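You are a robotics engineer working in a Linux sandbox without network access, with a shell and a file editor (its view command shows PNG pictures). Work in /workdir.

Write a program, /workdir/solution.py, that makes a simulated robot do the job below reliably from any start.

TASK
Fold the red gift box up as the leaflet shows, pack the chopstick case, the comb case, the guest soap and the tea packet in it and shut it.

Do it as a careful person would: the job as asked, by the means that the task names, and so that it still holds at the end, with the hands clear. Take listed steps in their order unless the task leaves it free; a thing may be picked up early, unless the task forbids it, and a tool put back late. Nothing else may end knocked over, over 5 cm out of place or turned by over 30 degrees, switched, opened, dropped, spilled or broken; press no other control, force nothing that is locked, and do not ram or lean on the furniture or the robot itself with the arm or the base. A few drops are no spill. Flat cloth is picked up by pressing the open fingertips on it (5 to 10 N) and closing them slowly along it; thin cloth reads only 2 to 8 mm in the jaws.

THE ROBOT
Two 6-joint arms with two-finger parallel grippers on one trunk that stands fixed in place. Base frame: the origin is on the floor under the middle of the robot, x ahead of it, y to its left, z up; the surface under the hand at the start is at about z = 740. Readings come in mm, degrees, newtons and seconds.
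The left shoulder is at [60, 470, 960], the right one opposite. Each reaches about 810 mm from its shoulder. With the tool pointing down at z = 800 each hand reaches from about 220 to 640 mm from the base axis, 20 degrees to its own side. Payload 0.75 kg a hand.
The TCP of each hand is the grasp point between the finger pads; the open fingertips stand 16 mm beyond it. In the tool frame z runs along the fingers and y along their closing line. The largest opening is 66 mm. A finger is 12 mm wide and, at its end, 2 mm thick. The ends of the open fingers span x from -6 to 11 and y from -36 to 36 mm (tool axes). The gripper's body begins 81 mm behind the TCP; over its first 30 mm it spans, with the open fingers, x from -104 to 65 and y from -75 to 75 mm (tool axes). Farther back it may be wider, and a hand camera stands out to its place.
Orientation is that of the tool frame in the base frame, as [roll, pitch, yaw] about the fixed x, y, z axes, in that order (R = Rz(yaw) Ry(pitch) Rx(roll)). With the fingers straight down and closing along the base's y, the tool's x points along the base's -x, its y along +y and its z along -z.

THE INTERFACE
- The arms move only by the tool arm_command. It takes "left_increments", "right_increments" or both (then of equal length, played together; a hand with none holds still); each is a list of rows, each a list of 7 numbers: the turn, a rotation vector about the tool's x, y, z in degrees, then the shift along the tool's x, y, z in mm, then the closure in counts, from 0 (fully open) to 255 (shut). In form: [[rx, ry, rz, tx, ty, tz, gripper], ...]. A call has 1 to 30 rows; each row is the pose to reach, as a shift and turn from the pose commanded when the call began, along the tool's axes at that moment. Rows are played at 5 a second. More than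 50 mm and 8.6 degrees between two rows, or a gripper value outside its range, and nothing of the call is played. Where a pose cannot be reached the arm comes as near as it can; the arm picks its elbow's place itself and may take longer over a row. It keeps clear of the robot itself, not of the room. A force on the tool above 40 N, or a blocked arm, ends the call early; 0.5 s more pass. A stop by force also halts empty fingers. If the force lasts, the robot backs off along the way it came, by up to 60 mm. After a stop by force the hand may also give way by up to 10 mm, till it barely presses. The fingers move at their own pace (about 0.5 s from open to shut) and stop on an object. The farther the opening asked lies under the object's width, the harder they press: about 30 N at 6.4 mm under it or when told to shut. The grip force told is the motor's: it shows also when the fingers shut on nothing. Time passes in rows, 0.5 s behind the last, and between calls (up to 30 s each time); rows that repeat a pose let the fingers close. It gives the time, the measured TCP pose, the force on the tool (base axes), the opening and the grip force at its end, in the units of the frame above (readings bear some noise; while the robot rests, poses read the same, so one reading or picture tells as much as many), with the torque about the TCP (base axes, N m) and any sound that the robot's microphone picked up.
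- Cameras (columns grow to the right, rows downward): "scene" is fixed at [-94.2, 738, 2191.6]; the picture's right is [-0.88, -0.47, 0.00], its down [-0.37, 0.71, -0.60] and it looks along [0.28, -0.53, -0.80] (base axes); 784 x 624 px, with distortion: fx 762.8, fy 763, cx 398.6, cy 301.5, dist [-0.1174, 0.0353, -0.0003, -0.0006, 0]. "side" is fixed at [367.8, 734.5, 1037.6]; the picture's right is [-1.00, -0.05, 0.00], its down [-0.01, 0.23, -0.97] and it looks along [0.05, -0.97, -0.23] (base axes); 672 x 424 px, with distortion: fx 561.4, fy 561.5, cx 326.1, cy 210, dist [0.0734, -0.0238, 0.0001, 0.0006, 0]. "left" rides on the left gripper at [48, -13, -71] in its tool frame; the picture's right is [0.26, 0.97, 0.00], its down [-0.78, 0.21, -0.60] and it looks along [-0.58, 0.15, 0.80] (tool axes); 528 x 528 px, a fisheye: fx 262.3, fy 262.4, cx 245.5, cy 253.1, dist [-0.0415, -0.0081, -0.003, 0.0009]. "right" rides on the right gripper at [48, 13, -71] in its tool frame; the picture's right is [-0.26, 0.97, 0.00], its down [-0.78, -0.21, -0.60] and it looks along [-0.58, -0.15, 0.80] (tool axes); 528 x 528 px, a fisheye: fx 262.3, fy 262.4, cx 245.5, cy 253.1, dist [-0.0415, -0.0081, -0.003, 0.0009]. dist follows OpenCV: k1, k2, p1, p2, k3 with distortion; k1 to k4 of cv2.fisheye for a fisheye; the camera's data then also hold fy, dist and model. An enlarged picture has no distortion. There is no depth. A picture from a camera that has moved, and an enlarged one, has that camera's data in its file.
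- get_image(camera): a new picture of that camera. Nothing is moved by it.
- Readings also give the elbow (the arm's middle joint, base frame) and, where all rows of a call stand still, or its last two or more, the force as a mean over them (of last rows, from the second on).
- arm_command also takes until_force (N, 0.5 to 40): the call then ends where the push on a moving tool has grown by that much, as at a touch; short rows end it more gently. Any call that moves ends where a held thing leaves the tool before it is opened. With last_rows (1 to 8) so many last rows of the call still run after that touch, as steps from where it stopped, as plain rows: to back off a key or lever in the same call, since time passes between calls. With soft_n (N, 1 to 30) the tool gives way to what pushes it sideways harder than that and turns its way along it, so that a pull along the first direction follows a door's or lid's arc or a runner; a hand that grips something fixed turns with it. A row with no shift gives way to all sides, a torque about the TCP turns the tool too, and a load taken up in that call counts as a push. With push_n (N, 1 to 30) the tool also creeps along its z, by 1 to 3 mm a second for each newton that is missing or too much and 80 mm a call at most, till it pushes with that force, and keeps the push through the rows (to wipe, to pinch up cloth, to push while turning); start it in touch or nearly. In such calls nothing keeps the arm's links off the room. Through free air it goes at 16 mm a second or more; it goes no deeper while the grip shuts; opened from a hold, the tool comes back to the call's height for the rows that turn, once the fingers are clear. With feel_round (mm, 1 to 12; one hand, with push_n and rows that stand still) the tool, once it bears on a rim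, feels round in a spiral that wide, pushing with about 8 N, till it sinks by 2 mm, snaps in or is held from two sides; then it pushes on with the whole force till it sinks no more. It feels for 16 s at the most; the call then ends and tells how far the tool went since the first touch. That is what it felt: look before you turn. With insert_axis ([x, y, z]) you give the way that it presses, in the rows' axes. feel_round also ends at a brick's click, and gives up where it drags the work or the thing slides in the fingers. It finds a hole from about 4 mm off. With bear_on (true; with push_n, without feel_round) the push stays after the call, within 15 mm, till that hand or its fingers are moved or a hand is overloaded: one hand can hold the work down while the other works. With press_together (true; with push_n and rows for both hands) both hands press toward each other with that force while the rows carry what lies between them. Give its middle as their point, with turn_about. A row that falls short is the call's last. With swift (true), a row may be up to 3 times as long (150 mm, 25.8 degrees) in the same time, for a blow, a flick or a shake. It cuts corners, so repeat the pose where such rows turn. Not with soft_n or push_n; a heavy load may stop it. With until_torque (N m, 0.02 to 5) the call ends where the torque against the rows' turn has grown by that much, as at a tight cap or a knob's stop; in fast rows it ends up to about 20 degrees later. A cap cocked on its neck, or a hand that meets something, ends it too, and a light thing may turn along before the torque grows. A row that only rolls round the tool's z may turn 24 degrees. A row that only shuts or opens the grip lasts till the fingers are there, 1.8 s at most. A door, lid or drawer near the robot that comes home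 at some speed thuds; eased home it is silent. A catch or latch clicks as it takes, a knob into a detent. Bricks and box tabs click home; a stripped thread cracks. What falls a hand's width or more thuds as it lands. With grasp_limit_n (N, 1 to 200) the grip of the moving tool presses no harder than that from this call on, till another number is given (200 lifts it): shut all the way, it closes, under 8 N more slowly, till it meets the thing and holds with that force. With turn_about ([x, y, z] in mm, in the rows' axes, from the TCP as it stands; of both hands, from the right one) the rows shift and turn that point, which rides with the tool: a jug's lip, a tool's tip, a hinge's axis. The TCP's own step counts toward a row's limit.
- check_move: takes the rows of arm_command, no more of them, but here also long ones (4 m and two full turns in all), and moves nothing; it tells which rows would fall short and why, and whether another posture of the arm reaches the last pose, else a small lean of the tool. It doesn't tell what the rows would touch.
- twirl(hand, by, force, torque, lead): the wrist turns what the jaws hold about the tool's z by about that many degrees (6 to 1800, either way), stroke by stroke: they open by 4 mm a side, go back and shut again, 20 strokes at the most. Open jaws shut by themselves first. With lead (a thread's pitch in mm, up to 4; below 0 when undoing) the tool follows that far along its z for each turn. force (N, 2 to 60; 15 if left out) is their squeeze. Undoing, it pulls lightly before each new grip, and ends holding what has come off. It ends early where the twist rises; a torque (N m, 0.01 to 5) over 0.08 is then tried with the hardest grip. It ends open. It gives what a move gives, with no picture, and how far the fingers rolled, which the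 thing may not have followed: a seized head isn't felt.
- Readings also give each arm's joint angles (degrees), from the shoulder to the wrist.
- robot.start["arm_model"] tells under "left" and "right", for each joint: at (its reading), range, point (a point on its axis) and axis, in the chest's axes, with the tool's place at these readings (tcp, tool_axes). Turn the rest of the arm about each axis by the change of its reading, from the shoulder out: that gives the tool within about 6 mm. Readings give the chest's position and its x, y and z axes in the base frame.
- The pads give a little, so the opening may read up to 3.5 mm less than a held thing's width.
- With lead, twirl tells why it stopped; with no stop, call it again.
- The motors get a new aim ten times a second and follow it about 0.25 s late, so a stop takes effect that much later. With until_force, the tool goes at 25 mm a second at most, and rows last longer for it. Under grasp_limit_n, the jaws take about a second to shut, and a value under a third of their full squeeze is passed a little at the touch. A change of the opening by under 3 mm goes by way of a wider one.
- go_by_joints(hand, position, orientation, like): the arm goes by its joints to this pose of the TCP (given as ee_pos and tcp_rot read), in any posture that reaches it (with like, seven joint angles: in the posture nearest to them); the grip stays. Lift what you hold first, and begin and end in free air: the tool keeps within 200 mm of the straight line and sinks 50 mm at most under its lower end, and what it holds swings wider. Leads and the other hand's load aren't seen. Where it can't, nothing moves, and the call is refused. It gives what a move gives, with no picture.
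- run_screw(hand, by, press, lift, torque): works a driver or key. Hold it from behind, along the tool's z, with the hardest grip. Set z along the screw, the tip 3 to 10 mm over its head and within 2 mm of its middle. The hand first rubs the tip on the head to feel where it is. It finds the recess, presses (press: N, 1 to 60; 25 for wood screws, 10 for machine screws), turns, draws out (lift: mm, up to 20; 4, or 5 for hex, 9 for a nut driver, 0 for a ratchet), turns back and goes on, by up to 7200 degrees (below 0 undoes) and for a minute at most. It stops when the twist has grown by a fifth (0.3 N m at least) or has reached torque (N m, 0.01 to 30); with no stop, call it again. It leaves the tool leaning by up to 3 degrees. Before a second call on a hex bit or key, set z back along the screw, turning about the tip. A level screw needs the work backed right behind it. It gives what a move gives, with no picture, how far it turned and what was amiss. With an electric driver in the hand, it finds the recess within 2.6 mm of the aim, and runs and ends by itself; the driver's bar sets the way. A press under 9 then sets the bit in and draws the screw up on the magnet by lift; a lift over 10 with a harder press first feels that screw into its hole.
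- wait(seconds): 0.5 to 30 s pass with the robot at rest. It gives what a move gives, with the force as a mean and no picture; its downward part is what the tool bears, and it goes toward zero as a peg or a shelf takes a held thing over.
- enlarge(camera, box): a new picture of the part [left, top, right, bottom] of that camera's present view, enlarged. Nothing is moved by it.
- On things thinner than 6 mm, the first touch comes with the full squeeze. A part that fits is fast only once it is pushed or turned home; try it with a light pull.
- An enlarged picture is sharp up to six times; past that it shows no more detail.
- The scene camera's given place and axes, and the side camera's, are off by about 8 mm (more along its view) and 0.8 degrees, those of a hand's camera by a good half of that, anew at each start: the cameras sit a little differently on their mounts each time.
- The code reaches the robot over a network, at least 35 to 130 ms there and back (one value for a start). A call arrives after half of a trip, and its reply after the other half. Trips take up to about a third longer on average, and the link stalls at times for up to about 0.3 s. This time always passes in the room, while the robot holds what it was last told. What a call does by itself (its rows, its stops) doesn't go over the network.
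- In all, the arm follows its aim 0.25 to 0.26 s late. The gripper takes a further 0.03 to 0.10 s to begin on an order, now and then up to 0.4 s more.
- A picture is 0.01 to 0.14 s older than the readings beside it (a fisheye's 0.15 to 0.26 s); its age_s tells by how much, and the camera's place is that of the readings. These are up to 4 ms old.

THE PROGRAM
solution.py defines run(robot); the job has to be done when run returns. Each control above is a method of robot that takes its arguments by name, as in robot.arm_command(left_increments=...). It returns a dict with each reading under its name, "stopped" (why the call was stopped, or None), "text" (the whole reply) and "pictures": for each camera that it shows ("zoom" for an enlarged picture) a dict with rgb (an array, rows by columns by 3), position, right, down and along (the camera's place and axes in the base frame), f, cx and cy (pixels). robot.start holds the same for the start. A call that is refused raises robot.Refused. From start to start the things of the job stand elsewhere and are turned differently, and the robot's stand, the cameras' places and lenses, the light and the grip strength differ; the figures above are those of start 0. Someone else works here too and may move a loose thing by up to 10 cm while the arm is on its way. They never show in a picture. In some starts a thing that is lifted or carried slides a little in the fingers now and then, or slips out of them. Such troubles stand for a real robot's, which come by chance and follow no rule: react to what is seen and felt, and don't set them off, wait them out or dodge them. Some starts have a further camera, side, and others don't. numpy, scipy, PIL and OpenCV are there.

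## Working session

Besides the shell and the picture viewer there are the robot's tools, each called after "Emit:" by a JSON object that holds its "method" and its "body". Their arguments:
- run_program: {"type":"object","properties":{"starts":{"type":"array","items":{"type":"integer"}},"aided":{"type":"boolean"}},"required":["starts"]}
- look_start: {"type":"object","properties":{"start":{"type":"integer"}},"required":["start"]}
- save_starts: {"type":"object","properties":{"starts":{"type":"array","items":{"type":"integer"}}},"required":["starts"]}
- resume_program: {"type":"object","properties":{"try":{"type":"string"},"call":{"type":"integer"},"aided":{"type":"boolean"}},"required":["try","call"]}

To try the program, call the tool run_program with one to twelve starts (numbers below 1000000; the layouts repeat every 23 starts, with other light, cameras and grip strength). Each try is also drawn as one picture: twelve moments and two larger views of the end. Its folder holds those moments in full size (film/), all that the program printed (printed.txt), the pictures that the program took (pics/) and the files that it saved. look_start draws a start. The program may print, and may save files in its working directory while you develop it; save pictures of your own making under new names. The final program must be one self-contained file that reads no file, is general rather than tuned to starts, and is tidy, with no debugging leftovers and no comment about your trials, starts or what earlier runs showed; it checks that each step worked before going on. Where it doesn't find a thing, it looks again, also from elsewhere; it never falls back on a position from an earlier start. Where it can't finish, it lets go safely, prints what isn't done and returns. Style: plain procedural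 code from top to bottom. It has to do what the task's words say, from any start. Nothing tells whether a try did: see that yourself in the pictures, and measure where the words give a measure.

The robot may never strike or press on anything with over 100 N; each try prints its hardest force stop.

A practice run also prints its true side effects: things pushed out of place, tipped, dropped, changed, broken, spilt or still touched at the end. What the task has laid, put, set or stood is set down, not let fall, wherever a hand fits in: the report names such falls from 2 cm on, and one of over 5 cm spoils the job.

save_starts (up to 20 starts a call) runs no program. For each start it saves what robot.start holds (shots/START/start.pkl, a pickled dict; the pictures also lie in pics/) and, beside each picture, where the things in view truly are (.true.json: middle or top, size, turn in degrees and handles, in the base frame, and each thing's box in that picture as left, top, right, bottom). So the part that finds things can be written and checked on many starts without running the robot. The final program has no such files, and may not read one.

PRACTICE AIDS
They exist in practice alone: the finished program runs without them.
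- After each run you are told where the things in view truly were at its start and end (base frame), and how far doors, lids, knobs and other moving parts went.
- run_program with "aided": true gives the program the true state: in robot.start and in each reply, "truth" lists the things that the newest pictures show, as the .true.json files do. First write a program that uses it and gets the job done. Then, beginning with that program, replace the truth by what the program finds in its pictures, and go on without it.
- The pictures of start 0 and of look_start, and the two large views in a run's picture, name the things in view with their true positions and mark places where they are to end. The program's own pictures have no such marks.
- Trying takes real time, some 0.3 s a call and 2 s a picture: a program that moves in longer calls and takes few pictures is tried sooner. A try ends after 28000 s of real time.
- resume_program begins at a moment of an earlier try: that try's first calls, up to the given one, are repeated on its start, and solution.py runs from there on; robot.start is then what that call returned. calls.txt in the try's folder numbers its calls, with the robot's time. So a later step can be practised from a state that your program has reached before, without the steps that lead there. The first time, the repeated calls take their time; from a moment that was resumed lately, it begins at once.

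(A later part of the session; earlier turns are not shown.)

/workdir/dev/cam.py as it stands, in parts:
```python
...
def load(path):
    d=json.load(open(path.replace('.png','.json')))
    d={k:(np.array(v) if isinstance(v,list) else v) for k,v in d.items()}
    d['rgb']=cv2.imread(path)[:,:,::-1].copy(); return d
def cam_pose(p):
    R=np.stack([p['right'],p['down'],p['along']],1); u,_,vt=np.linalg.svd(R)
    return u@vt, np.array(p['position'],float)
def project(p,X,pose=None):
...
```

```bash
cd /workdir; cat > dev/kin.py <<'EOF'
import numpy as np
from scipy.spatial.transform import Rotation as Rot
def rot(axis,deg):
    a=np.radians(deg); x,y,z=axis; K=np.array([[0,-z,y],[z,0,-x],[-y,x,0.]])
    return np.eye(3)+np.sin(a)*K+(1-np.cos(a))*K@K
X,Y,Z=np.eye(3)
SIDE={'left':1,'right':-1}
LIM=np.array([[-175,175],[-104,70],[2,178],[-175,175],[-105,126],[-175,175.]])
TOOL=np.array([[0,0,1],[0,1,0],[-1,0,0.]])
def joints(r,h):
    s=-SIDE[h]; return np.array(r[h+'_joint angles'],float)[[0,1,3,4,5,6]]*[s,1,1,s,1,s]
def fk(h,q,full=False):
    p=np.array([60,470.*SIDE[h],960]); R=np.eye(3); P=[];A=[]
    for a,d,l in zip((Z,Y,Y,X,Y,X),q-np.array([0,0,90,0,0,0]),((0,0,0),(59.55,0,300),(200,0,0),(100,0,0),(104.7,0,0),(95,0,0))):
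        P.append(p); A.append(R@a); R=R@rot(a,d); p=p+R@np.array(l,float)
    if full: return p,R@TOOL,np.array(P),np.array(A)
    return p,R@TOOL
def ik(h,p,R,near=None):
    w=p-199.7*R[:,2]-[60,470*SIDE[h],960]
    q0=np.degrees(np.arctan2(w[1],w[0])); r=np.hypot(w[0],w[1]); d=np.hypot(r,w[2]); a=np.hypot(59.55,300)
    if d>a+299: return None
    up=np.degrees(np.arctan2(w[2],r)+np.arccos((a*a+d*d-9e4)/(2*a*d))); off=np.degrees(np.arctan2(300,59.55))
    q1=off-up; q2=90-np.degrees(np.arccos((a*a+9e4-d*d)/(600*a)))+180-off
    M=(rot(Z,q0)@rot(Y,q1+q2-90)).T@R@TOOL.T
    e=np.array([np.arctan2(M[1,0],-M[2,0]),np.arccos(np.clip(M[0,0],-1,1)),np.arctan2(M[0,1],M[0,2])]); e=np.degrees(e)
    c=[np.r_[q0,q1,q2,e],np.r_[q0,q1,q2,(e[0]+360)%360-180,-e[1],(e[2]+360)%360-180]]
    near=np.array([0,0,90,0,60,0]) if near is None else near
    return min(c,key=lambda q:np.abs(q-near)[3:5].sum())
def tool(az,tilt,spin):
    """fingers point down, body leans by tilt toward azimuth az; spin: yaw of the closing axis from base y"""
    a=np.radians(az); return rot((-np.sin(a),np.cos(a),0),tilt)@rot(Z,spin)@np.diag([-1.,1,-1])
EOF
cat > dev/mv.py <<'EOF'
import json,pickle
S={}
def Rrpy(r): return Rot.from_euler('xyz', r, degrees=True).as_matrix()
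def init(robot):
    S['robot']=robot; S['r']=robot.start
    for h in SIDE: S[h]=dict(p=np.array(robot.start[h+'_ee_pos'],float),R=Rrpy(robot.start[h+'_tcp_rot']),g=0)
def move(h,p,R=None,g=None,step=40,hold=0,**kw):
    s=S[h]; p=np.array(p,float); R=s['R'] if R is None else R; g=s['g'] if g is None else g
    dp=s['R'].T@(p-s['p']); rv=Rot.from_matrix(s['R'].T@R).as_rotvec(degrees=True)
    n=int(max(1,np.ceil(np.linalg.norm(dp)/step),np.ceil(np.linalg.norm(rv)/8)))
    rows=[[*map(float,rv*k/n),*map(float,dp*k/n),g] for k in range(1,n+1)]
    r=S['robot'].arm_command(**{h+'_increments':rows+rows[-1:]*hold},**kw)
    s.update(p=p,R=R,g=g); S['r']=r
    return r
EOF
cat dev/kin.py dev/cam.py dev/mv.py > solution.py; cat >> solution.py <<'EOF'
def run(robot):
    init(robot); rng=np.random.default_rng(1); log=[]
    move('left',[250,400,1000]); move('right',[250,-480,1000])
    log.append(('scene',robot.get_image(camera='scene')['pictures']['scene']))
    for h in SIDE:
        n=0
        while n<22:
            p=np.array([rng.uniform(280,460),rng.uniform(-200,60),rng.uniform(810,900)])
            R=tool(SIDE[h]*rng.uniform(60,170),rng.uniform(0,40),rng.uniform(-70,70)-SIDE[h]*30)
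            q=ik(h,p,R)
            if q is None or q[1]>62 or q[2]<25 or abs(q[5])>150 or abs(q[4])<20: continue
            if np.linalg.norm(Rot.from_matrix(S[h]['R'].T@R).as_rotvec())>2: continue
            n+=1
            move(h,p,R,g=0 if n%2 else 255); r=robot.wait(seconds=1.0)
            pic=robot.get_image(camera=h)['pictures'][h]
            log.append((h,pic,dict(p=p,R=R,q=q,r={k:v for k,v in r.items() if k!='pictures'})))
        move(h,S[h]['p']+[0,0,100]); move(h,[250,SIDE[h]*400,1000],tool(0,0,0))
    pickle.dump(log,open('log.pkl','wb'))
EOF
cd dev; python3 - <<'EOF'
from kin import *
import pickle
st=pickle.load(open(f'../shots/0/start.pkl','rb'))
for h in SIDE:
    q=joints(st,h); p,R=fk(h,q); print(p,st[h+'_ee_pos'],q,ik(h,p,R).round(2))
    q=np.array([20,30,70,-40,50,100.]); print(ik(h,*fk(h,q)).round(2))
EOF
```

```text
[ 350.99349754   33.6736573  1027.11800528] [350.5, 33.5, 1027.6] [-56.3  39.6  36.2  -0.  105.2 -56. ] [-56.3  39.6  36.2   0.  105.2 -56. ]
[ 20.  30.  70. -40.  50. 100.]
[ 352.08669425 -306.75826422 1067.54024401] [352.2, -306.4, 1067.1] [29.2 -4.2 93.5  0.  91.5 29. ] [29.2 -4.2 93.5 -0.  91.5 29. ]
[ 20.  30.  70. -40.  50. 100.]
```

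Emit:
{"method": "run_program", "body": {"starts": [9,5]}}

```text
start 9: the program ran to its end; ended at 176 s after 139 calls; force stops 0; side effects: none; picture: runs/008_start9/film.png
truly, at the start (base frame, mm): red gift box middle [362.0, -110.0, 741.0], turned -92.0 degrees; chopstick case middle [322.0, 215.0, 748.0], turned -45.0 degrees; red gift box inside top [366.0, -110.0, 742.0], turned -92.0 degrees; comb case middle [309.0, -510.0, 748.0], turned -144.0 degrees; guest soap middle [538.0, 106.0, 749.0], turned 88.0 degrees; tea packet middle [552.0, -375.0, 749.0], turned 98.0 degrees; red gift box right inner wall middle [357.0, -300.0, 741.0], turned to 0.0 degrees (shut 90.0, open 0.0); red gift box right wall top middle [358.0, -270.0, 741.0], turned to 0.0 degrees (shut 90.0, open 0.0); red gift box left front ear middle [283.0, 15.0, 741.0], turned to -0.0 degrees (shut 90.0, open 0.0); red gift box right outer wall middle [359.0, -239.0, 741.0], turned to 0.0 degrees (shut 90.0, open 0.0); red gift box left outer wall middle [366.0, 20.0, 741.0], turned to 0.0 degrees (shut 90.0, open 0.0); red gift box left wall top middle [367.0, 51.0, 741.0], turned to 0.0 degrees (shut 90.0, open 0.0); red gift box right back ear middle [442.0, -235.0, 741.0], turned to 0.0 degrees (shut 90.0, open 0.0); red gift box left inner wall middle [367.0, 81.0, 741.0], turned to 0.0 degrees (shut 90.0, open 0.0); red gift box right front ear middle [276.0, -230.0, 741.0], turned to -0.0 degrees (shut 90.0, open 0.0); red gift box front wall middle [278.0, -107.0, 741.0], turned to 0.0 degrees (shut 90.0, open 0.0)
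truly, at the end (base frame, mm): red gift box middle [362.0, -110.0, 741.0], turned -92.0 degrees; chopstick case middle [322.0, 215.0, 748.0], turned -45.0 degrees; red gift box inside top [366.0, -110.0, 742.0], turned -92.0 degrees; comb case middle [309.0, -510.0, 748.0], turned -144.0 degrees; guest soap middle [538.0, 106.0, 749.0], turned 88.0 degrees; tea packet middle [552.0, -375.0, 749.0], turned 98.0 degrees; knurled post middle [325.0, 345.0, 780.0], turned 90.0 degrees; numeral rail middle [300.0, 540.0, 758.0], turned -90.0 degrees; knurled post middle [415.0, 345.0, 780.0], turned 90.0 degrees; red gift box right inner wall middle [357.0, -300.0, 741.0], turned to 0.0 degrees (shut 90.0, open 0.0); red gift box right front ear middle [276.0, -230.0, 741.0], turned to -0.0 degrees (shut 90.0, open 0.0); red gift box right wall top middle [358.0, -270.0, 741.0], turned to 0.0 degrees (shut 90.0, open 0.0); price stand base middle [425.0, 540.0, 751.0], turned -90.0 degrees; red gift box right outer wall middle [359.0, -239.0, 741.0], turned to 0.0 degrees (shut 90.0, open 0.0); offer board middle [542.0, 360.0, 815.0], turned -90.0 degrees; red gift box right back ear middle [442.0, -235.0, 741.0], turned to 0.0 degrees (shut 90.0, open 0.0)
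truly, parts that move: red gift box right inner wall turns from 90 (shut) to 0 (open) degrees: 0 at the start, 0 to 0 on the way, 0 at the end; red gift box right wall top turns from 90 (shut) to 0 (open) degrees: 0 at the start, 0 to 0 on the way, 0 at the end; red gift box left front ear turns from 90 (shut) to 0 (open) degrees: -0 at the start, -0 to -0 on the way, -0 at the end; red gift box right outer wall turns from 90 (shut) to 0 (open) degrees: 0 at the start, 0 to 0 on the way, 0 at the end; red gift box left outer wall turns from 90 (shut) to 0 (open) degrees: 0 at the start, 0 to 0 on the way, 0 at the end; red gift box left wall top turns from 90 (shut) to 0 (open) degrees: 0 at the start, 0 to 0 on the way, 0 at the end; red gift box right back ear turns from 90 (shut) to 0 (open) degrees: 0 at the start, 0 to 0 on the way, 0 at the end; red gift box left inner wall turns from 90 (shut) to 0 (open) degrees: 0 at the start, 0 to 0 on the way, 0 at the end

start 5: the program ran to its end; ended at 179 s after 139 calls; force stops 0; side effects: none; picture: runs/008_start5/film.png
truly, at the start (base frame, mm): red gift box middle [363.0, -113.0, 741.0], turned -100.0 degrees; chopstick case middle [397.0, 193.0, 748.0], turned -157.0 degrees; red gift box inside top [367.0, -114.0, 742.0], turned -100.0 degrees; comb case middle [296.0, -409.0, 748.0], turned 105.0 degrees; guest soap middle [406.0, 285.0, 749.0], turned -149.0 degrees; tea packet middle [441.0, -380.0, 749.0], turned 24.0 degrees; red gift box left outer wall middle [385.0, 15.0, 741.0], turned to 0.0 degrees (shut 90.0, open 0.0); red gift box left front ear middle [302.0, 22.0, 741.0], turned to -0.0 degrees (shut 90.0, open 0.0); red gift box left wall top middle [390.0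, 45.0, 741.0], turned to 0.0 degrees (shut 90.0, open 0.0); red gift box left inner wall middle [395.0, 75.0, 741.0], turned to 0.0 degrees (shut 90.0, open 0.0); red gift box left back ear middle [466.0, -6.0, 741.0], turned to 0.0 degrees (shut 90.0, open 0.0); red gift box front wall middle [280.0, -99.0, 741.0], turned to 0.0 degrees (shut 90.0, open 0.0); red gift box right back ear middle [424.0, -248.0, 741.0], turned to 0.0 degrees (shut 90.0, open 0.0); red gift box right wall top middle [336.0, -271.0, 741.0], turned to 0.0 degrees (shut 90.0, open 0.0); red gift box right inner wall middle [331.0, -301.0, 741.0], turned to 0.0 degrees (shut 90.0, open 0.0); red gift box right outer wall middle [341.0, -241.0, 741.0], turned to 0.0 degrees (shut 90.0, open 0.0)
truly, at the end (base frame, mm): red gift box middle [363.0, -113.0, 741.0], turned -100.0 degrees; chopstick case middle [397.0, 193.0, 748.0], turned -157.0 degrees; red gift box inside top [367.0, -114.0, 742.0], turned -100.0 degrees; comb case middle [296.0, -409.0, 748.0], turned 105.0 degrees; guest soap middle [406.0, 285.0, 749.0], turned -149.0 degrees; tea packet middle [441.0, -380.0, 749.0], turned 24.0 degrees; knurled post middle [325.0, 345.0, 780.0], turned 90.0 degrees; knurled post middle [415.0, 345.0, 780.0], turned 90.0 degrees; numeral rail middle [300.0, 540.0, 758.0], turned -90.0 degrees; red gift box right inner wall middle [331.0, -301.0, 741.0], turned to 0.0 degrees (shut 90.0, open 0.0); red gift box right wall top middle [336.0, -271.0, 741.0], turned to 0.0 degrees (shut 90.0, open 0.0); price stand base middle [425.0, 540.0, 751.0], turned -90.0 degrees; red gift box right front ear middle [261.0, -220.0, 741.0], turned to -0.0 degrees (shut 90.0, open 0.0); red gift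 box right outer wall middle [341.0, -241.0, 741.0], turned to 0.0 degrees (shut 90.0, open 0.0); offer board middle [542.0, 360.0, 815.0], turned -90.0 degrees; red gift box right back ear middle [424.0, -248.0, 741.0], turned to 0.0 degrees (shut 90.0, open 0.0)
truly, parts that move: red gift box left outer wall turns from 90 (shut) to 0 (open) degrees: 0 at the start, 0 to 0 on the way, 0 at the end; red gift box left front ear turns from 90 (shut) to 0 (open) degrees: -0 at the start, -0 to -0 on the way, -0 at the end; red gift box left wall top turns from 90 (shut) to 0 (open) degrees: 0 at the start, 0 to 0 on the way, 0 at the end; red gift box left inner wall turns from 90 (shut) to 0 (open) degrees: 0 at the start, 0 to 0 on the way, 0 at the end; red gift box left back ear turns from 90 (shut) to 0 (open) degrees: 0 at the start, 0 to 0 on the way, 0 at the end; red gift box front wall turns from 90 (shut) to 0 (open) degrees: 0 at the start, 0 to 0 on the way, 0 at the end; red gift box right back ear turns from 90 (shut) to 0 (open) degrees: 0 at the start, 0 to 0 on the way, 0 at the end; red gift box right wall top turns from 90 (shut) to 0 (open) degrees: 0 at the start, 0 to 0 on the way, 0 at the end
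```

```bash
cd /workdir; ls runs runs/*start9
```

```text
runs:
003_start0
004_start0
005_start0
006_start6
007_start15
008_start5
008_start9

runs/008_start9:
calls.txt
film
film.png
log.pkl
pics
printed.txt
solution.py
```

```bash
cd /workdir; cat > dev/box.py <<'EOF'
import numpy as np, cv2
from scipy.spatial.transform import Rotation as Rot
from scipy.ndimage import map_coordinates
from kin import *
from cam import *
def both(half): return half+[(u,-v) for u,v in half[::-1]]
EAR=[(58,98.5),(58,145.8),(62.3,150),(95.1,150),(109.1,125),(111.1,98.5)]
WING=[(114.9,92.7),(116.4,100.7),(119.7,108),(126.2,116.5),(134.7,124.5),(146.7,132),(161.2,141.1),(200.3,141.1),(217.8,92.7)]
# name: parent, point on the crease, its axis, outline
PANELS={'base':(None,(0,0),X,both([(-56,100.5),(56,100.5)])),
 'front':('base',(-56,0),Y,both([(-102,0.01),(-103.5,5.5),(-107,9.5),(-112.6,11),(-112.6,98.5),(-56,98.5)])),
 'back':('base',(56,0),-Y,both([(56,98.5),(113,98.5)])),
 'lid':('back',(113,0),-Y,both([(113,92.7),(222,92.7)])),
 'tuck':('lid',(222,0),-Y,both([(222,88.1),(251.5,88.1),(260,86.4),(267,81.7),(271.8,74.5),(273.5,66.1)]))}
for _n,_s in (('L',1),('R',-1)):
    PANELS['fear'+_n]=('front',(0,98.5*_s),X*_s,[(-u,v*_s) for u,v in EAR])
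    PANELS['bear'+_n]=('back',(0,98.5*_s),X*_s,[(u,v*_s) for u,v in EAR])
    PANELS['wing'+_n]=('lid',(0,92.7*_s),X*_s,[(u,v*_s) for u,v in WING])
    PANELS['outer'+_n]=('base',(0,100.5*_s),X*_s,[(-56.5,100.5*_s),(-56.5,157.7*_s),(56.5,157.7*_s),(56.5,100.5*_s)])
    PANELS['top'+_n]=('outer'+_n,(0,157.7*_s),X*_s,[(-53.6,157.7*_s),(-53.4,162.5*_s),(53.4,162.5*_s),(53.6,157.7*_s)])
    PANELS['inner'+_n]=('top'+_n,(0,162.5*_s),X*_s,[(-53.4,162.5*_s),(-50.6,217.8*_s),(50.6,217.8*_s),(53.4,162.5*_s)])
SLOTS=[[(a*17.5,b*94.2),(a*41.5,b*94.2),(a*41.5,b*97.7),(a*17.5,b*97.7)] for a in (1,-1) for b in (1,-1)]
CARD=1.5; TABLE=740
def rim(poly,step=4.0):
    P=np.array(poly,float); Q=np.roll(P,-1,0); sg=np.sign((P[:,0]*Q[:,1]-P[:,1]*Q[:,0]).sum()); pts=[];nrm=[];ring=[]
    for a,b in zip(P,Q):
        L=np.linalg.norm(b-a); n=max(1,int(round(L/step))); d=(b-a)/L
        for k in range(n):
            pts.append([*(a+(b-a)*(k+.5)/n),0]); nrm.append([sg*d[1],-sg*d[0],0]); ring.append([*(a+(b-a)*k/n),0])
    return np.array(pts),np.array(nrm),np.array(ring)
RIMS={n:rim(v[3]) for n,v in PANELS.items()}
def frames(st):
    F={'base':(rot(Z,st['yaw']),np.array([st['x'],st['y'],TABLE+CARD/2]))}
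    for n,(par,pt,ax,_) in PANELS.items():
        if par:
            R,t=F[par]; Q=rot(ax,st.get(n,0)); p=np.array([*pt,0.]); F[n]=(R@Q,t+R@(p-Q@p))
    return F
def red_maps(rgb):
    f=cv2.GaussianBlur(rgb.astype(np.float32),(0,0),0.6)+2
    red=(f[...,0]-np.maximum(f[...,1],f[...,2]))/f[...,0]
    return red,f[...,1]
def flat_outline():
    pts=[];nrm=[]
    for n,(p,d,_) in RIMS.items():
        o=p+1.8*d
        ok=np.ones(len(p),bool)
        for m,v in PANELS.items():
            c=np.array(v[3],np.float32)
            ok&=np.array([cv2.pointPolygonTest(c,(float(a),float(b)),True)<-1.0 for a,b,_ in o+1.5*d])
        if n.startswith('inner'): ok&=~((np.abs(np.abs(p[:,0])-30)<13)&(np.abs(p[:,1])>216))
        pts.append(p[ok]); nrm.append(d[ok])
    return np.vstack(pts),np.vstack(nrm)
OUT,OUTN=flat_outline()
def edge_search(red,green,q,n,reach):
    """offset along n (px) from each point q to the nearest step from card to something bright"""
    s=np.arange(-reach-3,reach+3.01,0.5); c=q[:,None,:]+s[None,:,None]*n[:,None,:]
    r=map_coordinates(red,[c[...,1],c[...,0]],order=1); g=map_coordinates(green,[c[...,1],c[...,0]],order=1)
    rin,rout,gin,gout=r[:,:-12],r[:,12:],g[:,:-12],g[:,12:]
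    mid=(gin+gout)/2; g0=g[:,6:-6]; g1=g[:,7:-5]
    ok=(rin>0.42)&(rout<0.25)&(gout>1.6*gin)&(g0<=mid)&(g1>mid)
    pos=s[6:-6]+0.5*(mid-g0)/np.maximum(g1-g0,1e-3)
    k=np.argmin(np.where(ok,np.abs(pos),1e9),1); i=np.arange(len(q))
    return pos[i,k],ok[i,k]
def fit_flat(pic,st,pose=None,reaches=(40,30,20,14,10,6,4,3,3),prior=(10,4)):
    """camera pose from the outline of the flat blank"""
    R0,t0=pose or cam_pose(pic); red,green=red_maps(pic['rgb']); B,b=frames(st)['base']
    P=OUT@B.T+b; N=OUTN@B.T; x=np.zeros(6); H,W=red.shape
    P=P+np.where(((t0-P)*N).sum(1)>0,-1,1)[:,None]*Z*CARD/2
    def at(x): return Rot.from_rotvec(x[3:],degrees=True).as_matrix()@R0,t0+x[:3]
    w0=np.r_[[1/prior[0]]*3,[1/prior[1]]*3]
    for reach in reaches:
        q=project(pic,P,at(x)); T=project(pic,P+np.cross(Z,N),at(x))-q; n=np.stack([T[:,1],-T[:,0]],1); n/=np.linalg.norm(n,axis=1)[:,None]+1e-9
        n*=np.sign(((project(pic,P+N,at(x))-q)*n).sum(1))[:,None]
        d,ok=edge_search(red,green,q,n,reach)
        ok&=(q[:,0]>3)&(q[:,1]>3)&(q[:,0]<W-4)&(q[:,1]<H-4)
        if ok.sum()<12: return None
        J=np.stack([((project(pic,P[ok],at(x+0.01*e))-q[ok])*n[ok]).sum(1)/0.01 for e in np.eye(6)],1); d=d[ok]; dx=np.zeros(6)
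        for _ in range(5):
            w=1/(1+((d-J@dx)/(0.15*reach))**2)/(0.15*reach+0.3)**2
            A=J.T@(J*w[:,None])+np.diag(w0**2); dx=np.linalg.solve(A,J.T@(w*d)-w0**2*x)
        x+=dx
    e=d-J@dx
    return dict(pose=at(x),x=x,n=int((np.abs(e)<1).sum()),rms=float(np.median(np.abs(e))),A=A,q=q[ok])
EOF
cd dev; cat > t1.py <<'EOF'
from box import *
import pickle,sys
np.set_printoptions(precision=1,suppress=True,linewidth=170)
for run,st in (('008_start9',dict(x=362,y=-110,yaw=-2)),('008_start5',dict(x=363,y=-113,yaw=-10))):
    log=pickle.load(open(f'../runs/{run}/log.pkl','rb')); ims=[]; out=[]
    for e in log[1:]:
        h,pic,d=e; f=fit_flat(pic,st); im=pic['rgb'].copy()
        if f:
            for a in f['q']: cv2.circle(im,(int(a[0]),int(a[1])),2,(0,255,0),-1)
            if run.endswith('9'): print(h,f['x'],f['n'],round(f['rms'],2),np.sqrt(np.diag(np.linalg.inv(f['A']))).max().round(1),'cmd-read',d['q']-joints(d['r'],h),np.array(d['r'][h+'_force']))
        ims.append(cv2.resize(im,(200,200))); out.append((h,{k:v for k,v in pic.items() if k!='rgb'},d,f))
    pickle.dump(out,open(f'fit_{run}.pkl','wb'))
    cv2.imwrite('../pics/v.png',np.vstack([np.hstack(ims[i:i+11]) for i in range(0,44,11)])[:,:,::-1])
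EOF
time python3 t1.py
```

```text
left [-2.5  3.1  3.4  0.9  0.5  0.1] 243 0.11 0.2 cmd-read [-0.1  0.7 -0.2  0.4 -0.5 -0. ] [-6.9  9.1  0.8]
left [-1.9  3.4  4.7  0.9  0.6 -0.2] 234 0.08 0.3 cmd-read [ 0.3  0.5 -0.4  0.1  0.1 -0.2] [-4.3  8.1 -0.2]
left [ 3.3  2.   5.5  1.1  0.8 -0.6] 250 0.09 0.4 cmd-read [-0.3 -1.   0.2  0.1 -0.4 -0.3] [  7.7 -12.3  -3.1]
left [ 1.1 -0.1  3.6  1.4  0.6 -0.1] 202 0.1 0.5 cmd-read [-0.3 -1.1  0.2  0.4  0.3 -0.5] [  6.5 -12.2  -3. ]
left [-2.3  2.4  3.9  1.1  0.4 -0.2] 300 0.09 0.4 cmd-read [-0.1  0.5 -0.3  0.2 -0.2 -0.1] [-6.4 13.8 -0.7]
left [-2.5  6.1  3.9  0.   0.9 -0.4] 251 0.1 0.2 cmd-read [-0.4  0.2 -0.   0.5 -0.2 -0.5] [-1.7  2.1  2.4]
left [-2.3  5.3  1.1  1.2  0.   0.3] 278 0.12 0.3 cmd-read [ 0.1  0.8 -0.8 -0.3  0.3  0.1] [-3.5 10.   1.1]
left [-2.9  6.1  3.3  0.5  0.8 -0.4] 234 0.09 0.3 cmd-read [-0.3  0.9 -1.5  0.2  0.4 -0.2] [-9.6 12.2 -0.8]
left [-2.3  4.4  4.3  0.6  0.7 -0.2] 289 0.1 0.2 cmd-read [-0.2 -0.9 -0.2  0.5  0.1 -0.8] [  9.2 -10.8  -2.6]
left [ 0.6  0.   3.2  1.1  0.8 -0. ] 209 0.09 0.4 cmd-read [-0.1  0.2 -0.3  0.6  0.2 -0.5] [-8.5 10.6  0.5]
left [-2.7  7.4  1.6  0.7  0.5  0.1] 266 0.1 0.2 cmd-read [-0.  -1.1  0.3  0.1 -0.2  0.1] [  7.3 -11.   -3. ]
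left [ 2.6  0.5  4.3  1.1  0.9 -0.4] 213 0.09 0.6 cmd-read [-0.   0.2 -0.   0.1 -0.2 -0.2] [-6.4  9.5  0.4]
left [-2.1  5.2  4.   0.6  0.7 -0.2] 278 0.12 0.3 cmd-read [ 0.3 -1.   0.4 -0.1 -0.2  0.2] [ 5.8 -8.3 -2.4]
left [-1.6  3.6  4.   0.9  0.6 -0.1] 227 0.1 0.2 cmd-read [-0.2  0.4 -0.2  0.5 -0.2 -0.3] [-5.5  9.   0.7]
left [-1.3  4.4  2.6  1.3  0.4 -0.2] 264 0.1 0.4 cmd-read [ 0.4  0.5 -0.2 -0.3 -0.3  0.3] [-6.  14.4 -0.7]
left [-2.7  5.8  3.5  0.2  0.8 -0.4] 227 0.11 0.2 cmd-read [ 0.1 -1.3 -0.   0.   0.3  0.4] [ 4.5 -4.2 -4.3]
left [-0.6  3.   2.6  1.4  0.2  0.4] 292 0.13 0.3 cmd-read [ 0.  -1.   0.7 -0.1  0.  -0.2] [ 4.7 -8.6 -3.7]
left [-2.2  7.5  2.5  0.9  0.5 -0.2] 194 0.09 0.3 cmd-read [-0.2  0.3 -0.3 -0.4  0.   0.2] [-4.8 13.3  1.6]
left [-2.8  8.7 -1.   0.6  0.4  0.3] 227 0.1 0.5 cmd-read [ 0.1 -1.  -0.4 -0.1  0.2  0.7] [  7.2 -11.5  -4.3]
left [-2.6  6.4  2.9  1.   0.4 -0.2] 190 0.09 0.4 cmd-read [ 0.   0.8 -0.7 -0.2 -0.2 -0.2] [-7.4 17.9  0.8]
left [-1.1  6.4  4.4  0.6  0.8 -0.3] 283 0.11 0.2 cmd-read [-0.1 -1.  -0.2 -0.2  0.4  0.3] [ 10.4 -17.5  -3.6]
left [-1.5  8.6  2.3  0.8  0.6 -0.3] 207 0.08 0.4 cmd-read [ 0.1  0.4 -0.6 -0.   0.2 -0.1] [-6.8 17.6  0.3]
right [-7.7 -2.8 -0.1  4.1  1.5 -2.8] 177 0.08 0.5 cmd-read [ 0.1  0.2 -0.6  0.6 -0.2 -0.4] [-4.  -3.9  1.5]
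right [-3.7  0.5  3.3  4.1  2.1 -2.9] 214 0.1 0.4 cmd-read [-0.  -1.4 -0.2  1.3  0.2 -0.6] [-0.2 -1.3 -5. ]
right [ 1.  -2.5  7.9  5.   0.4 -3.2] 186 0.09 0.3 cmd-read [-0.2  0.7 -1.2  0.4  0.4 -0.3] [-7.6 -6.3  2.4]
right [-4.2 -1.5  0.8  4.4  1.1 -3.2] 156 0.1 0.4 cmd-read [-0.1 -1.2  0.4  0.9 -0.4 -0.7] [ 5.3  7.6 -2.8]
right [-4.6 -3.8  1.5  5.2  0.3 -2.5] 211 0.1 0.6 cmd-read [-0.1  0.4 -0.5  0.7  0.1 -0.4] [-9.  -7.5 -0.2]
right [-7.6 -3.2 -2.   4.1  1.7 -2.7] 196 0.1 0.6 cmd-read [ 0.1 -0.9  0.4  0.3 -0.7 -0.2] [ 6.2  7.3 -3.3]
right [ 4.6 -3.1  2.6  1.4 -1.4 -6. ] 287 0.09 0.3 cmd-read [ 0.1 -0.5  0.5  0.8  0.1 -0.6] [ 5.5  3.3 -5.6]
right [-3.8  1.3  3.6  4.8  0.6 -3.1] 200 0.07 0.6 cmd-read [ 0.1  0.4 -0.3  0.3 -0.1 -0. ] [-5.3 -4.6 -0.2]
right [-4.9 -3.5 -2.1  4.8  1.3 -2.8] 172 0.08 0.8 cmd-read [ 0.3  0.1 -0.3  0.6  0.1 -0.1] [-4.2 -7.4 -0.4]
right [-7.  -3.5 -2.2  4.9  0.5 -2.7] 228 0.09 0.4 cmd-read [ 0.1 -1.  -0.1 -0.1  0.2  0.2] [ 8.7  7.5 -2. ]
right [-4.3 -1.1  0.1  4.1  0.3 -3.9] 268 0.11 0.3 cmd-read [ 0.4 -1.5  0.7  0.3 -0.4  0.6] [ 5.   6.7 -3.1]
right [-4.1 -1.1  2.1  3.9  3.  -2. ] 143 0.11 0.4 cmd-read [ 0.  -0.2  0.7  0.4 -1.   0.3] [-4.7 -8.9  0.8]
right [-0.5  0.2  5.5  4.2  1.4 -3.3] 281 0.09 0.3 cmd-read [ 0.  -1.1  0.4  1.3 -0.4 -0.4] [ 4.1  8.6 -3.6]
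right [-5.9 -2.  -1.   4.2  1.3 -3.3] 170 0.08 0.4 cmd-read [ 0.1 -1.  -0.2  0.6 -0.2 -0.2] [-0.4 -0.2 -4.9]
right [-5.7 -4.4 -3.5  4.6  1.3 -3. ] 169 0.09 0.4 cmd-read [ 0.   0.2 -0.2  0.7 -0.1 -0.4] [-4.7 -5.4  0.5]
right [-2.9 -8.5 -5.5  3.8  2.7 -1.6] 164 0.11 0.4 cmd-read [-0.2  0.3 -0.5  0.4 -0.7 -0.3] [-4.9 -9.1  3. ]
right [-4.6 -1.1  1.8  4.3  2.3 -2.1] 209 0.1 0.3 cmd-read [-0.2 -1.9  1.   0.5 -0.8  0. ] [ 5.1 11.5 -2.8]
right [ 1.3 -9.5 -0.2  2.9 -0.9 -5.5] 176 0.08 0.8 cmd-read [-0.   0.1 -0.1  0.8  0.1 -0.5] [-6.9 -4.6  1.7]
right [-5.1 -2.   0.8  4.8  0.1 -3.4] 241 0.1 0.5 cmd-read [ 0.4 -1.2 -0.   0.3 -0.3  0.1] [ 1.3 -0.4 -4.8]
right [ 2.  -1.6  7.7  4.5  0.  -4.1] 227 0.08 0.6 cmd-read [ 0.1 -1.1  0.3  0.5 -0.2 -0.1] [ 6.4  5.8 -1.2]
right [-5.3 -2.3  0.4  4.7  1.  -2.8] 214 0.11 0.5 cmd-read [ 0.1  0.2 -0.1  0.1 -0.7 -0.2] [-5.5 -6.5  1.1]
right [-4.   0.   2.7  4.6  0.8 -3.5] 189 0.09 0.4 cmd-read [ 0.  -1.3  0.7  0.6 -0.2  0.1] [ 6.4  7.2 -3.4]
real	0m2.325s
user	0m2.340s
sys	0m0.139s
```

```bash
cd /workdir/dev; cat > t2.py <<'EOF'
from box import *
import pickle,sys
from scipy.optimize import least_squares
np.set_printoptions(precision=2,suppress=True,linewidth=190)
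def Rrpy(r): return Rot.from_euler('xyz', r, degrees=True).as_matrix()
def grav(h,q):
    p,R,P,A=fk(h,q,True)
    coms=[(1,P[1]+0.69*(P[2]-P[1]),0.79),(2,P[2]+0.52*(P[3]-P[2]),0.32),(3,P[3]+0.5*(P[4]-P[3]),0.41),(4,P[4]+0.045*1000*R[:,2],0.115),(5,p+R@[-14,0,-100],0.70)]
    t=np.zeros(6)
    for k,c,m in coms:
        for j in range(k+1): t[j]+=A[j]@np.cross((c-P[j])/1000,[0,0,-9.81*m])
    return t
if __name__=='__main__':
  for run in ('008_start9','008_start5'):
    out=pickle.load(open(f'fit_{run}.pkl','rb'))
    for h in SIDE:
        D=[]
        for hh,pic,d,f in out:
            if hh!=h or f is None: continue
            q=joints(d['r'],h); pr=np.array(d['r'][h+'_ee_pos']); Rr=Rrpy(d['r'][h+'_tcp_rot']); Rc,tc=cam_pose(pic)
            q=ik(h,pr,Rr,q)
            D.append((q,Rr.T@Rc,Rr.T@(tc-pr),f['pose'],grav(h,q),d['q']-q))
        Rm=Rot.from_matrix([d[1] for d in D]).mean().as_matrix(); tm=np.mean([d[2] for d in D],0)
        print(run,h,tm,np.std([d[2] for d in D],0))
        for mode in (0,1,2,3):
            def res(x):
                r=[]
                for q,_,_,(Rt,tt),g,e in D:
                    qq=q+x[:6]+(mode>0)*x[15:21]*g+(mode>1)*x[21:27]*np.tanh(g/0.02)+(mode>2)*x[27:33]*np.tanh(e/0.1)
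                    p,R=fk(h,qq); Rc=R@Rot.from_rotvec(x[9:12],degrees=True).as_matrix()@Rm; tc=p+R@(tm+x[6:9])
                    Q=rot(Z,x[14]); c=np.array([362,-110,0]); Rc=Q@Rc; tc=Q@(tc-c)+c+[x[12],x[13],0]
                    r+=list(tc-tt)+list(Rot.from_matrix(Rc@Rt.T).as_rotvec(degrees=True)*3)
                return np.r_[r,x[:6]*0.1,x[6:9]*0.1,x[9:12]*1,x[12:15]*1.5,x[15:]*0.1]
            s=least_squares(res,np.zeros(33)); r=s.fun[:len(D)*6].reshape(-1,6)
            print(' mode',mode,'rms',np.sqrt((r**2).mean(0))/[1,1,1,3,3,3],'off',s.x[:6],'cam',s.x[6:12],'box',s.x[12:15]); 
            if mode: print('        comp',s.x[15:21],'play',s.x[21:27],'dir',s.x[27:])
        G=np.array([d[4] for d in D]); E=np.array([d[5] for d in D])
        print(' grav mean',G.mean(0),G.std(0),'cmd-read slope',[round(np.polyfit(G[:,j],E[:,j],1)[0],2) for j in range(1,6)],'mean',E.mean(0),'std',E.std(0))
EOF
python3 t2.py
```

```text
008_start9 left [ 47.31 -12.51 -70.89] [0.27 0.63 0.21]
 mode 0 rms [0.27 0.28 0.32 0.07 0.04 0.05] off [ 0.48  0.23 -0.08 -0.43  1.15  0.09] cam [ 3.14 -4.44 -5.32 -0.31 -0.34  0.03] box [ 0.25 -0.36 -0.72]
 mode 1 rms [0.27 0.24 0.31 0.07 0.05 0.05] off [ 0.48  0.15  0.15 -0.43  1.08  0.09] cam [ 3.21 -4.42 -5.55 -0.31 -0.31  0.03] box [ 0.23 -0.32 -0.71]
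        comp [-0.    0.01 -0.07 -0.4   0.19 -0.69] play [0. 0. 0. 0. 0. 0.] dir [0. 0. 0. 0. 0. 0.]
 mode 2 rms [0.27 0.24 0.3  0.07 0.05 0.05] off [ 0.48  0.07  0.08 -0.43  0.56  0.09] cam [ 3.22 -4.41 -5.54 -0.31 -0.31  0.03] box [ 0.23 -0.32 -0.71]
        comp [-0.    0.01 -0.07 -0.54  0.19 -1.5 ] play [-0.    0.07  0.08  0.03  0.52  0.04] dir [0. 0. 0. 0. 0. 0.]
 mode 3 rms [0.25 0.22 0.29 0.07 0.05 0.05] off [ 0.48  0.09  0.09 -0.4   0.55  0.07] cam [ 3.17 -4.44 -5.6  -0.3  -0.32  0.03] box [ 0.21 -0.28 -0.72]
        comp [-0.    0.01 -0.08 -0.37  0.21 -1.86] play [-0.    0.09  0.09  0.02  0.53  0.06] dir [ 0.01  0.01  0.01 -0.05  0.02 -0.01]
 grav mean [ 0.    8.67  3.72 -0.    0.23 -0.01] [0.   0.79 0.18 0.13 0.08 0.02] cmd-read slope [np.float64(0.44), np.float64(-1.77), np.float64(0.55), np.float64(-0.24), np.float64(7.83)] mean [-0.05 -0.13 -0.24  0.08  0.04 -0.02] std [0.2  0.79 0.45 0.27 0.25 0.34]
008_start9 right [ 48.16  13.17 -70.12] [0.36 0.27 0.19]
 mode 0 rms [0.8  0.89 0.45 0.22 0.15 0.17] off [-1.09 -1.17  1.77  4.81 -3.22 -1.36] cam [ 3.36  0.38  1.42 -0.02 -0.09 -0.01] box [-2.14 -2.38 -0.61]
 mode 1 rms [0.69 0.68 0.56 0.21 0.19 0.13] off [-1.08 -1.08  0.57  4.87 -3.22 -1.44] cam [ 3.15  0.19  1.04  0.01 -0.08 -0.01] box [-1.68 -1.83 -0.7 ]
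        comp [-0.   -0.03  0.44  0.19 -1.17 -6.7 ] play [0. 0. 0. 0. 0. 0.] dir [0. 0. 0. 0. 0. 0.]
 mode 2 rms [0.68 0.69 0.6  0.2  0.19 0.13] off [-1.08 -0.53  0.24  4.9  -3.17 -1.46] cam [ 3.11  0.14  1.01  0.03 -0.09 -0.01] box [-1.67 -1.81 -0.71]
        comp [-0.   -0.03  0.47  0.4  -0.69 -4.61] play [-0.   -0.53  0.24 -0.04 -0.15 -0.09] dir [0. 0. 0. 0. 0. 0.]
 mode 3 rms [0.64 0.68 0.57 0.19 0.2  0.14] off [-1.08 -0.48  0.23  4.82 -3.18 -1.48] cam [ 3.04  0.06  0.99  0.05 -0.11 -0.01] box [-1.64 -1.77 -0.72]
        comp [-0.   -0.04  0.48  0.21 -0.26 -4.65] play [-0.   -0.48  0.23 -0.   -0.22 -0.09] dir [-0.01  0.02 -0.02  0.12  0.03  0.02]
 grav mean [0.   7.2  3.32 0.   0.15 0.01] [0.   0.96 0.32 0.15 0.11 0.02] cmd-read slope [np.float64(0.29), np.float64(-0.47), np.float64(0.03), np.float64(-1.66), np.float64(-1.99)] mean [ 0.05 -0.55  0.03  0.57 -0.18 -0.25] std [0.16 0.77 0.53 0.32 0.38 0.32]
008_start5 left [ 47.29 -12.82 -70.85] [0.29 0.58 0.19]
 mode 0 rms [0.53 0.76 0.43 0.12 0.09 0.1 ] off [-0.49 -0.6   1.15 -0.85 -3.9   0.96] cam [ 5.38 -0.46 -6.98  0.14 -0.03  0.  ] box [-1.33  2.42  0.46]
 mode 1 rms [0.5  0.63 0.46 0.13 0.11 0.07] off [-0.48 -0.89 -0.58 -0.88 -3.89  0.95] cam [ 5.35 -0.56 -6.03  0.1   0.01  0.  ] box [-1.09  1.96  0.44]
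        comp [ 0.   -0.    0.57  0.01 -0.59 -4.07] play [0. 0. 0. 0. 0. 0.] dir [0. 0. 0. 0. 0. 0.]
 mode 2 rms [0.49 0.64 0.46 0.13 0.11 0.07] off [-0.47 -0.44 -0.31 -0.9  -1.96  0.94] cam [ 5.36 -0.57 -6.1   0.1   0.01  0.  ] box [-1.06  1.92  0.44]
        comp [ 0.   -0.    0.59  0.04 -0.61  1.24] play [ 0.   -0.44 -0.31 -0.02 -1.95 -0.23] dir [0. 0. 0. 0. 0. 0.]
 mode 3 rms [0.48 0.64 0.46 0.13 0.11 0.07] off [-0.47 -0.43 -0.32 -0.89 -1.95  0.94] cam [ 5.36 -0.62 -6.11  0.11  0.02  0.  ] box [-1.05  1.89  0.44]
        comp [-0.   -0.01  0.59 -0.02 -0.72  1.4 ] play [-0.   -0.43 -0.32 -0.02 -1.95 -0.24] dir [-0.01 -0.   -0.02  0.01 -0.01  0.02]
 grav mean [ 0.    8.67  3.72 -0.    0.24 -0.01] [0.   0.8  0.18 0.13 0.08 0.02] cmd-read slope [np.float64(0.28), np.float64(-0.18), np.float64(-0.17), np.float64(-0.98), np.float64(1.12)] mean [-0.03 -0.09 -0.17 -0.03  0.07 -0.06] std [0.13 0.76 0.45 0.24 0.35 0.25]
008_start5 right [ 48.    13.05 -70.14] [0.3  0.2  0.14]
 mode 0 rms [0.4  0.44 0.24 0.06 0.07 0.05] off [-0.55 -0.2   0.33  1.12 -0.11 -2.85] cam [-1.73 -0.22 -0.31  0.22 -0.37 -0.03] box [-0.07 -0.06 -0.1 ]
 mode 1 rms [0.35 0.4  0.26 0.05 0.07 0.06] off [-0.55  0.   -0.05  1.12 -0.13 -2.86] cam [-1.73 -0.29 -0.68  0.23 -0.35 -0.03] box [-0.01  0.01 -0.13]
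        comp [ 0.   -0.02  0.12 -0.32 -0.39 -2.  ] play [0. 0. 0. 0. 0. 0.] dir [0. 0. 0. 0. 0. 0.]
 mode 2 rms [0.35 0.39 0.26 0.06 0.07 0.06] off [-0.55  0.01 -0.03  1.13 -0.11 -2.87] cam [-1.74 -0.3  -0.69  0.23 -0.35 -0.03] box [-0.01  0.01 -0.14]
        comp [-0.   -0.03  0.13 -0.51 -0.24 -1.48] play [ 0.    0.01 -0.03  0.03 -0.05 -0.02] dir [0. 0. 0. 0. 0. 0.]
 mode 3 rms [0.32 0.34 0.26 0.06 0.07 0.04] off [-0.55  0.03 -0.06  1.2  -0.09 -2.87] cam [-1.71 -0.39 -0.76  0.24 -0.35 -0.03] box [-0.05 -0.03 -0.16]
        comp [-0.   -0.03  0.14 -0.46 -0.12 -0.52] play [ 0.    0.03 -0.06  0.01 -0.09 -0.04] dir [ 0.03  0.   -0.   -0.08  0.    0.04]
 grav mean [0.   7.2  3.32 0.   0.15 0.01] [0.   0.96 0.32 0.15 0.11 0.02] cmd-read slope [np.float64(0.19), np.float64(-0.18), np.float64(-0.43), np.float64(-1.56), np.float64(-7.01)] mean [ 0.04 -0.58  0.15  0.53 -0.19 -0.18] std [0.17 0.76 0.41 0.49 0.38 0.48]
```

```bash
cd /workdir/dev; cat > t3.py <<'EOF'
from t2 import *
for run in ('008_start9','008_start5'):
    out=pickle.load(open(f'fit_{run}.pkl','rb'))
    for h in SIDE:
        D=[]
        for hh,pic,d,f in out:
            if hh!=h or f is None: continue
            qj=joints(d['r'],h); pr=np.array(d['r'][h+'_ee_pos']); Rr=Rrpy(d['r'][h+'_tcp_rot']); Rc,tc=cam_pose(pic)
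            q=ik(h,pr,Rr,qj); p,R=fk(h,qj)
            D.append((q,Rr.T@Rc,Rr.T@(tc-pr),f['pose'],qj,pr-p,R.T@(tc-p),R.T@(pr-p),d['r'][h+'_finger_gap'],Rot.from_matrix(R.T@Rr).as_rotvec(degrees=True),d['q']))
        for k,n in ((5,'ee-fk base'),(7,'ee-fk tool'),(6,'cam-fk tool'),(9,'rot')): print(run,h,n,np.mean([d[k] for d in D],0),np.std([d[k] for d in D],0))
        print('open/closed',np.mean([d[2] for d in D[0::2]],0),np.mean([d[2] for d in D[1::2]],0))
        Rm=Rot.from_matrix([d[1] for d in D]).mean().as_matrix(); tm=np.mean([d[2] for d in D],0)
        for mode in (0,1,2,3):
            def res(x):
                r=[]
                for d in D:
                    q=d[0] if mode!=1 else d[4]; Rt,tt=d[3]
                    qq=q+x[:6]
                    if mode==3: qq=qq+x[18:24]*np.radians(q-np.mean([e[0] for e in D],0))
                    p,R=fk(h,qq); Rc=R@Rot.from_rotvec(x[9:12],degrees=True).as_matrix()@Rm; tc=p+R@(tm+x[6:9])
                    Q=Rot.from_rotvec([x[15]*(mode==2),x[16]*(mode==2),x[14]],degrees=True).as_matrix(); c=np.array([362,-110,740]); Rc=Q@Rc; tc=Q@(tc-c)+c+[x[12],x[13],x[17]*(mode==2)]
                    r+=list(tc-tt)+list(Rot.from_matrix(Rc@Rt.T).as_rotvec(degrees=True)*3)
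                return np.r_[r,x[:6]*0.02,x[6:9]*0.05,x[9:12]*.1,x[12:18]*0.1,x[18:]*0.05]
            s=least_squares(res,np.zeros(24)); r=s.fun[:len(D)*6].reshape(-1,6)
            print(' mode',mode,'rms',np.sqrt((r**2).mean(0))/[1,1,1,3,3,3],'off',s.x[:6],'cam',s.x[6:12],'box',s.x[12:18],s.x[18:] if mode==3 else ''); 
EOF
python3 t3.py
```

```text
008_start9 left ee-fk base [ 0.12  0.03 -0.05] [0.22 0.25 0.33]
008_start9 left ee-fk tool [-0.1   0.14  0.07] [0.22 0.29 0.27]
008_start9 left cam-fk tool [ 47.24 -12.42 -70.79] [0.31 0.63 0.28]
008_start9 left rot [-0.   -0.04 -0.06] [0.05 0.05 0.06]
open/closed [ 47.27 -12.48 -70.89] [ 47.35 -12.53 -70.9 ]
 mode 0 rms [0.26 0.21 0.33 0.07 0.04 0.05] off [ 0.48  0.15  0.08 -0.43  1.1  -0.53] cam [ 3.42 -3.97 -5.41 -0.31 -0.36  0.61] box [ 0.51 -0.86 -0.76  0.    0.    0.  ] 
 mode 1 rms [0.25 0.25 0.47 0.09 0.06 0.06] off [ 0.49  0.11  0.1  -0.46  1.11 -0.55] cam [ 3.28 -3.89 -5.03 -0.33 -0.4   0.6 ] box [ 0.47 -0.79 -0.76  0.    0.    0.  ] 
 mode 2 rms [0.23 0.17 0.16 0.05 0.03 0.05] off [ 0.58  0.45  0.12 -0.63  1.07 -0.5 ] cam [ 3.43 -3.98 -5.7  -0.27 -0.33  0.61] box [ 1.1  -2.04 -0.88 -0.17 -0.37  3.25] 
 mode 3 rms [0.21 0.18 0.31 0.07 0.04 0.05] off [ 0.48  0.25 -0.04 -0.44  1.09 -0.52] cam [ 3.47 -3.96 -5.87 -0.32 -0.35  0.61] box [ 0.4  -0.65 -0.76  0.    0.    0.  ] [-0.17  0.09  0.05  0.09  0.02 -0.04]
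008_start9 right ee-fk base [ 0.05  0.06 -0.12] [0.26 0.21 0.33]
008_start9 right ee-fk tool [-0.02  0.04  0.14] [0.25 0.29 0.26]
008_start9 right cam-fk tool [ 48.17  13.25 -69.95] [0.44 0.3  0.25]
008_start9 right rot [-0.01 -0.04  0.05] [0.04 0.06 0.05]
open/closed [ 48.11  13.14 -70.11] [ 48.21  13.2  -70.13]
 mode 0 rms [0.41 0.3  0.33 0.08 0.08 0.07] off [-1.06 -0.45  0.45  4.7  -2.83 -1.31] cam [2.81 0.51 2.01 0.   0.08 0.  ] box [-6.07 -6.93 -0.72  0.    0.    0.  ] 
 mode 1 rms [0.45 0.37 0.33 0.08 0.07 0.08] off [-1.06 -0.43  0.42  4.72 -2.82 -1.3 ] cam [ 2.83  0.53  2.11 -0.    0.04  0.  ] box [-6.12 -6.97 -0.75  0.    0.    0.  ] 
 mode 2 rms [0.34 0.29 0.25 0.06 0.06 0.06] off [-0.97 -0.08  0.46  4.56 -2.81 -1.28] cam [ 2.8   0.55  1.6   0.07  0.06 -0.01] box [-4.9  -5.53 -0.84  0.45 -0.14  2.7 ] 
 mode 3 rms [0.26 0.22 0.3  0.08 0.07 0.09] off [-1.04 -0.2   0.22  4.72 -2.89 -1.33] cam [2.8  0.42 0.98 0.01 0.09 0.02] box [-6.58 -7.51 -0.73 -0.   -0.    0.  ] [-0.39 -0.18 -0.08  0.06  0.01 -0.02]
008_start5 left ee-fk base [-0.02 -0.05 -0.11] [0.28 0.25 0.32]
008_start5 left ee-fk tool [-0.05 -0.02  0.1 ] [0.27 0.29 0.3 ]
008_start5 left cam-fk tool [ 47.29 -12.89 -70.72] [0.33 0.55 0.29]
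008_start5 left rot [-0.01 -0.04 -0.05] [0.04 0.05 0.06]
open/closed [ 47.25 -12.81 -70.84] [ 47.33 -12.84 -70.86]
 mode 0 rms [0.27 0.27 0.27 0.07 0.06 0.06] off [-0.52 -0.13  0.21 -0.85 -3.58  1.15] cam [ 4.72 -0.43 -6.37  0.12  0.09 -0.13] box [-3.01  5.53  0.57  0.    0.    0.  ] 
 mode 1 rms [0.28 0.26 0.35 0.07 0.07 0.06] off [-0.54 -0.09  0.19 -0.82 -3.61  1.03] cam [ 4.66 -0.41 -6.52  0.13  0.05 -0.14] box [-3.06  5.64  0.53  0.    0.    0.  ] 
 mode 2 rms [0.27 0.25 0.24 0.07 0.04 0.06] off [-0.49  0.33  0.21 -0.9  -3.67  1.18] cam [ 4.71 -0.42 -6.22  0.13  0.11 -0.13] box [-2.4   4.39  0.55 -0.31 -0.25  5.27] 
 mode 3 rms [0.23 0.25 0.23 0.07 0.06 0.05] off [-0.51 -0.1   0.19 -0.86 -3.62  1.16] cam [ 4.78 -0.42 -6.66  0.11  0.1  -0.13] box [-3.    5.52  0.57 -0.   -0.    0.  ] [-0.14  0.06 -0.02  0.05  0.02 -0.04]
008_start5 right ee-fk base [0.04 0.11 0.03] [0.26 0.25 0.28]
008_start5 right ee-fk tool [-0.15  0.06 -0.03] [0.26 0.25 0.26]
008_start5 right cam-fk tool [ 47.91  13.16 -70.12] [0.4  0.26 0.23]
008_start5 right rot [ 0.   -0.05  0.04] [0.05 0.05 0.05]
open/closed [ 48.03  12.99 -70.14] [ 47.98  13.12 -70.14]
 mode 0 rms [0.4  0.44 0.24 0.06 0.07 0.05] off [-0.55 -0.18  0.29  1.12 -0.1  -2.75] cam [-1.72 -0.31 -0.31  0.23 -0.37 -0.14] box [-0.17 -0.19 -0.11  0.    0.    0.  ] 
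 mode 1 rms [0.41 0.47 0.31 0.08 0.08 0.04] off [-0.55 -0.18  0.34  1.14 -0.16 -2.72] cam [-1.83 -0.3  -0.48  0.24 -0.41 -0.15] box [-0.09 -0.08 -0.13  0.    0.    0.  ] 
 mode 2 rms [0.38 0.42 0.24 0.06 0.06 0.05] off [-0.54  0.07  0.33  1.1  -0.08 -2.73] cam [-1.72 -0.32 -0.79  0.24 -0.35 -0.14] box [ 0.8   0.97 -0.12  0.26 -0.19  1.73] 
 mode 3 rms [0.22 0.35 0.24 0.05 0.07 0.08] off [-0.53  0.08  0.09  1.12 -0.18 -2.77] cam [-1.74 -0.42 -1.44  0.23 -0.35 -0.12] box [-0.67 -0.77 -0.13  0.    0.   -0.  ] [-0.4  -0.27 -0.13  0.11 -0.02 -0.01]
```

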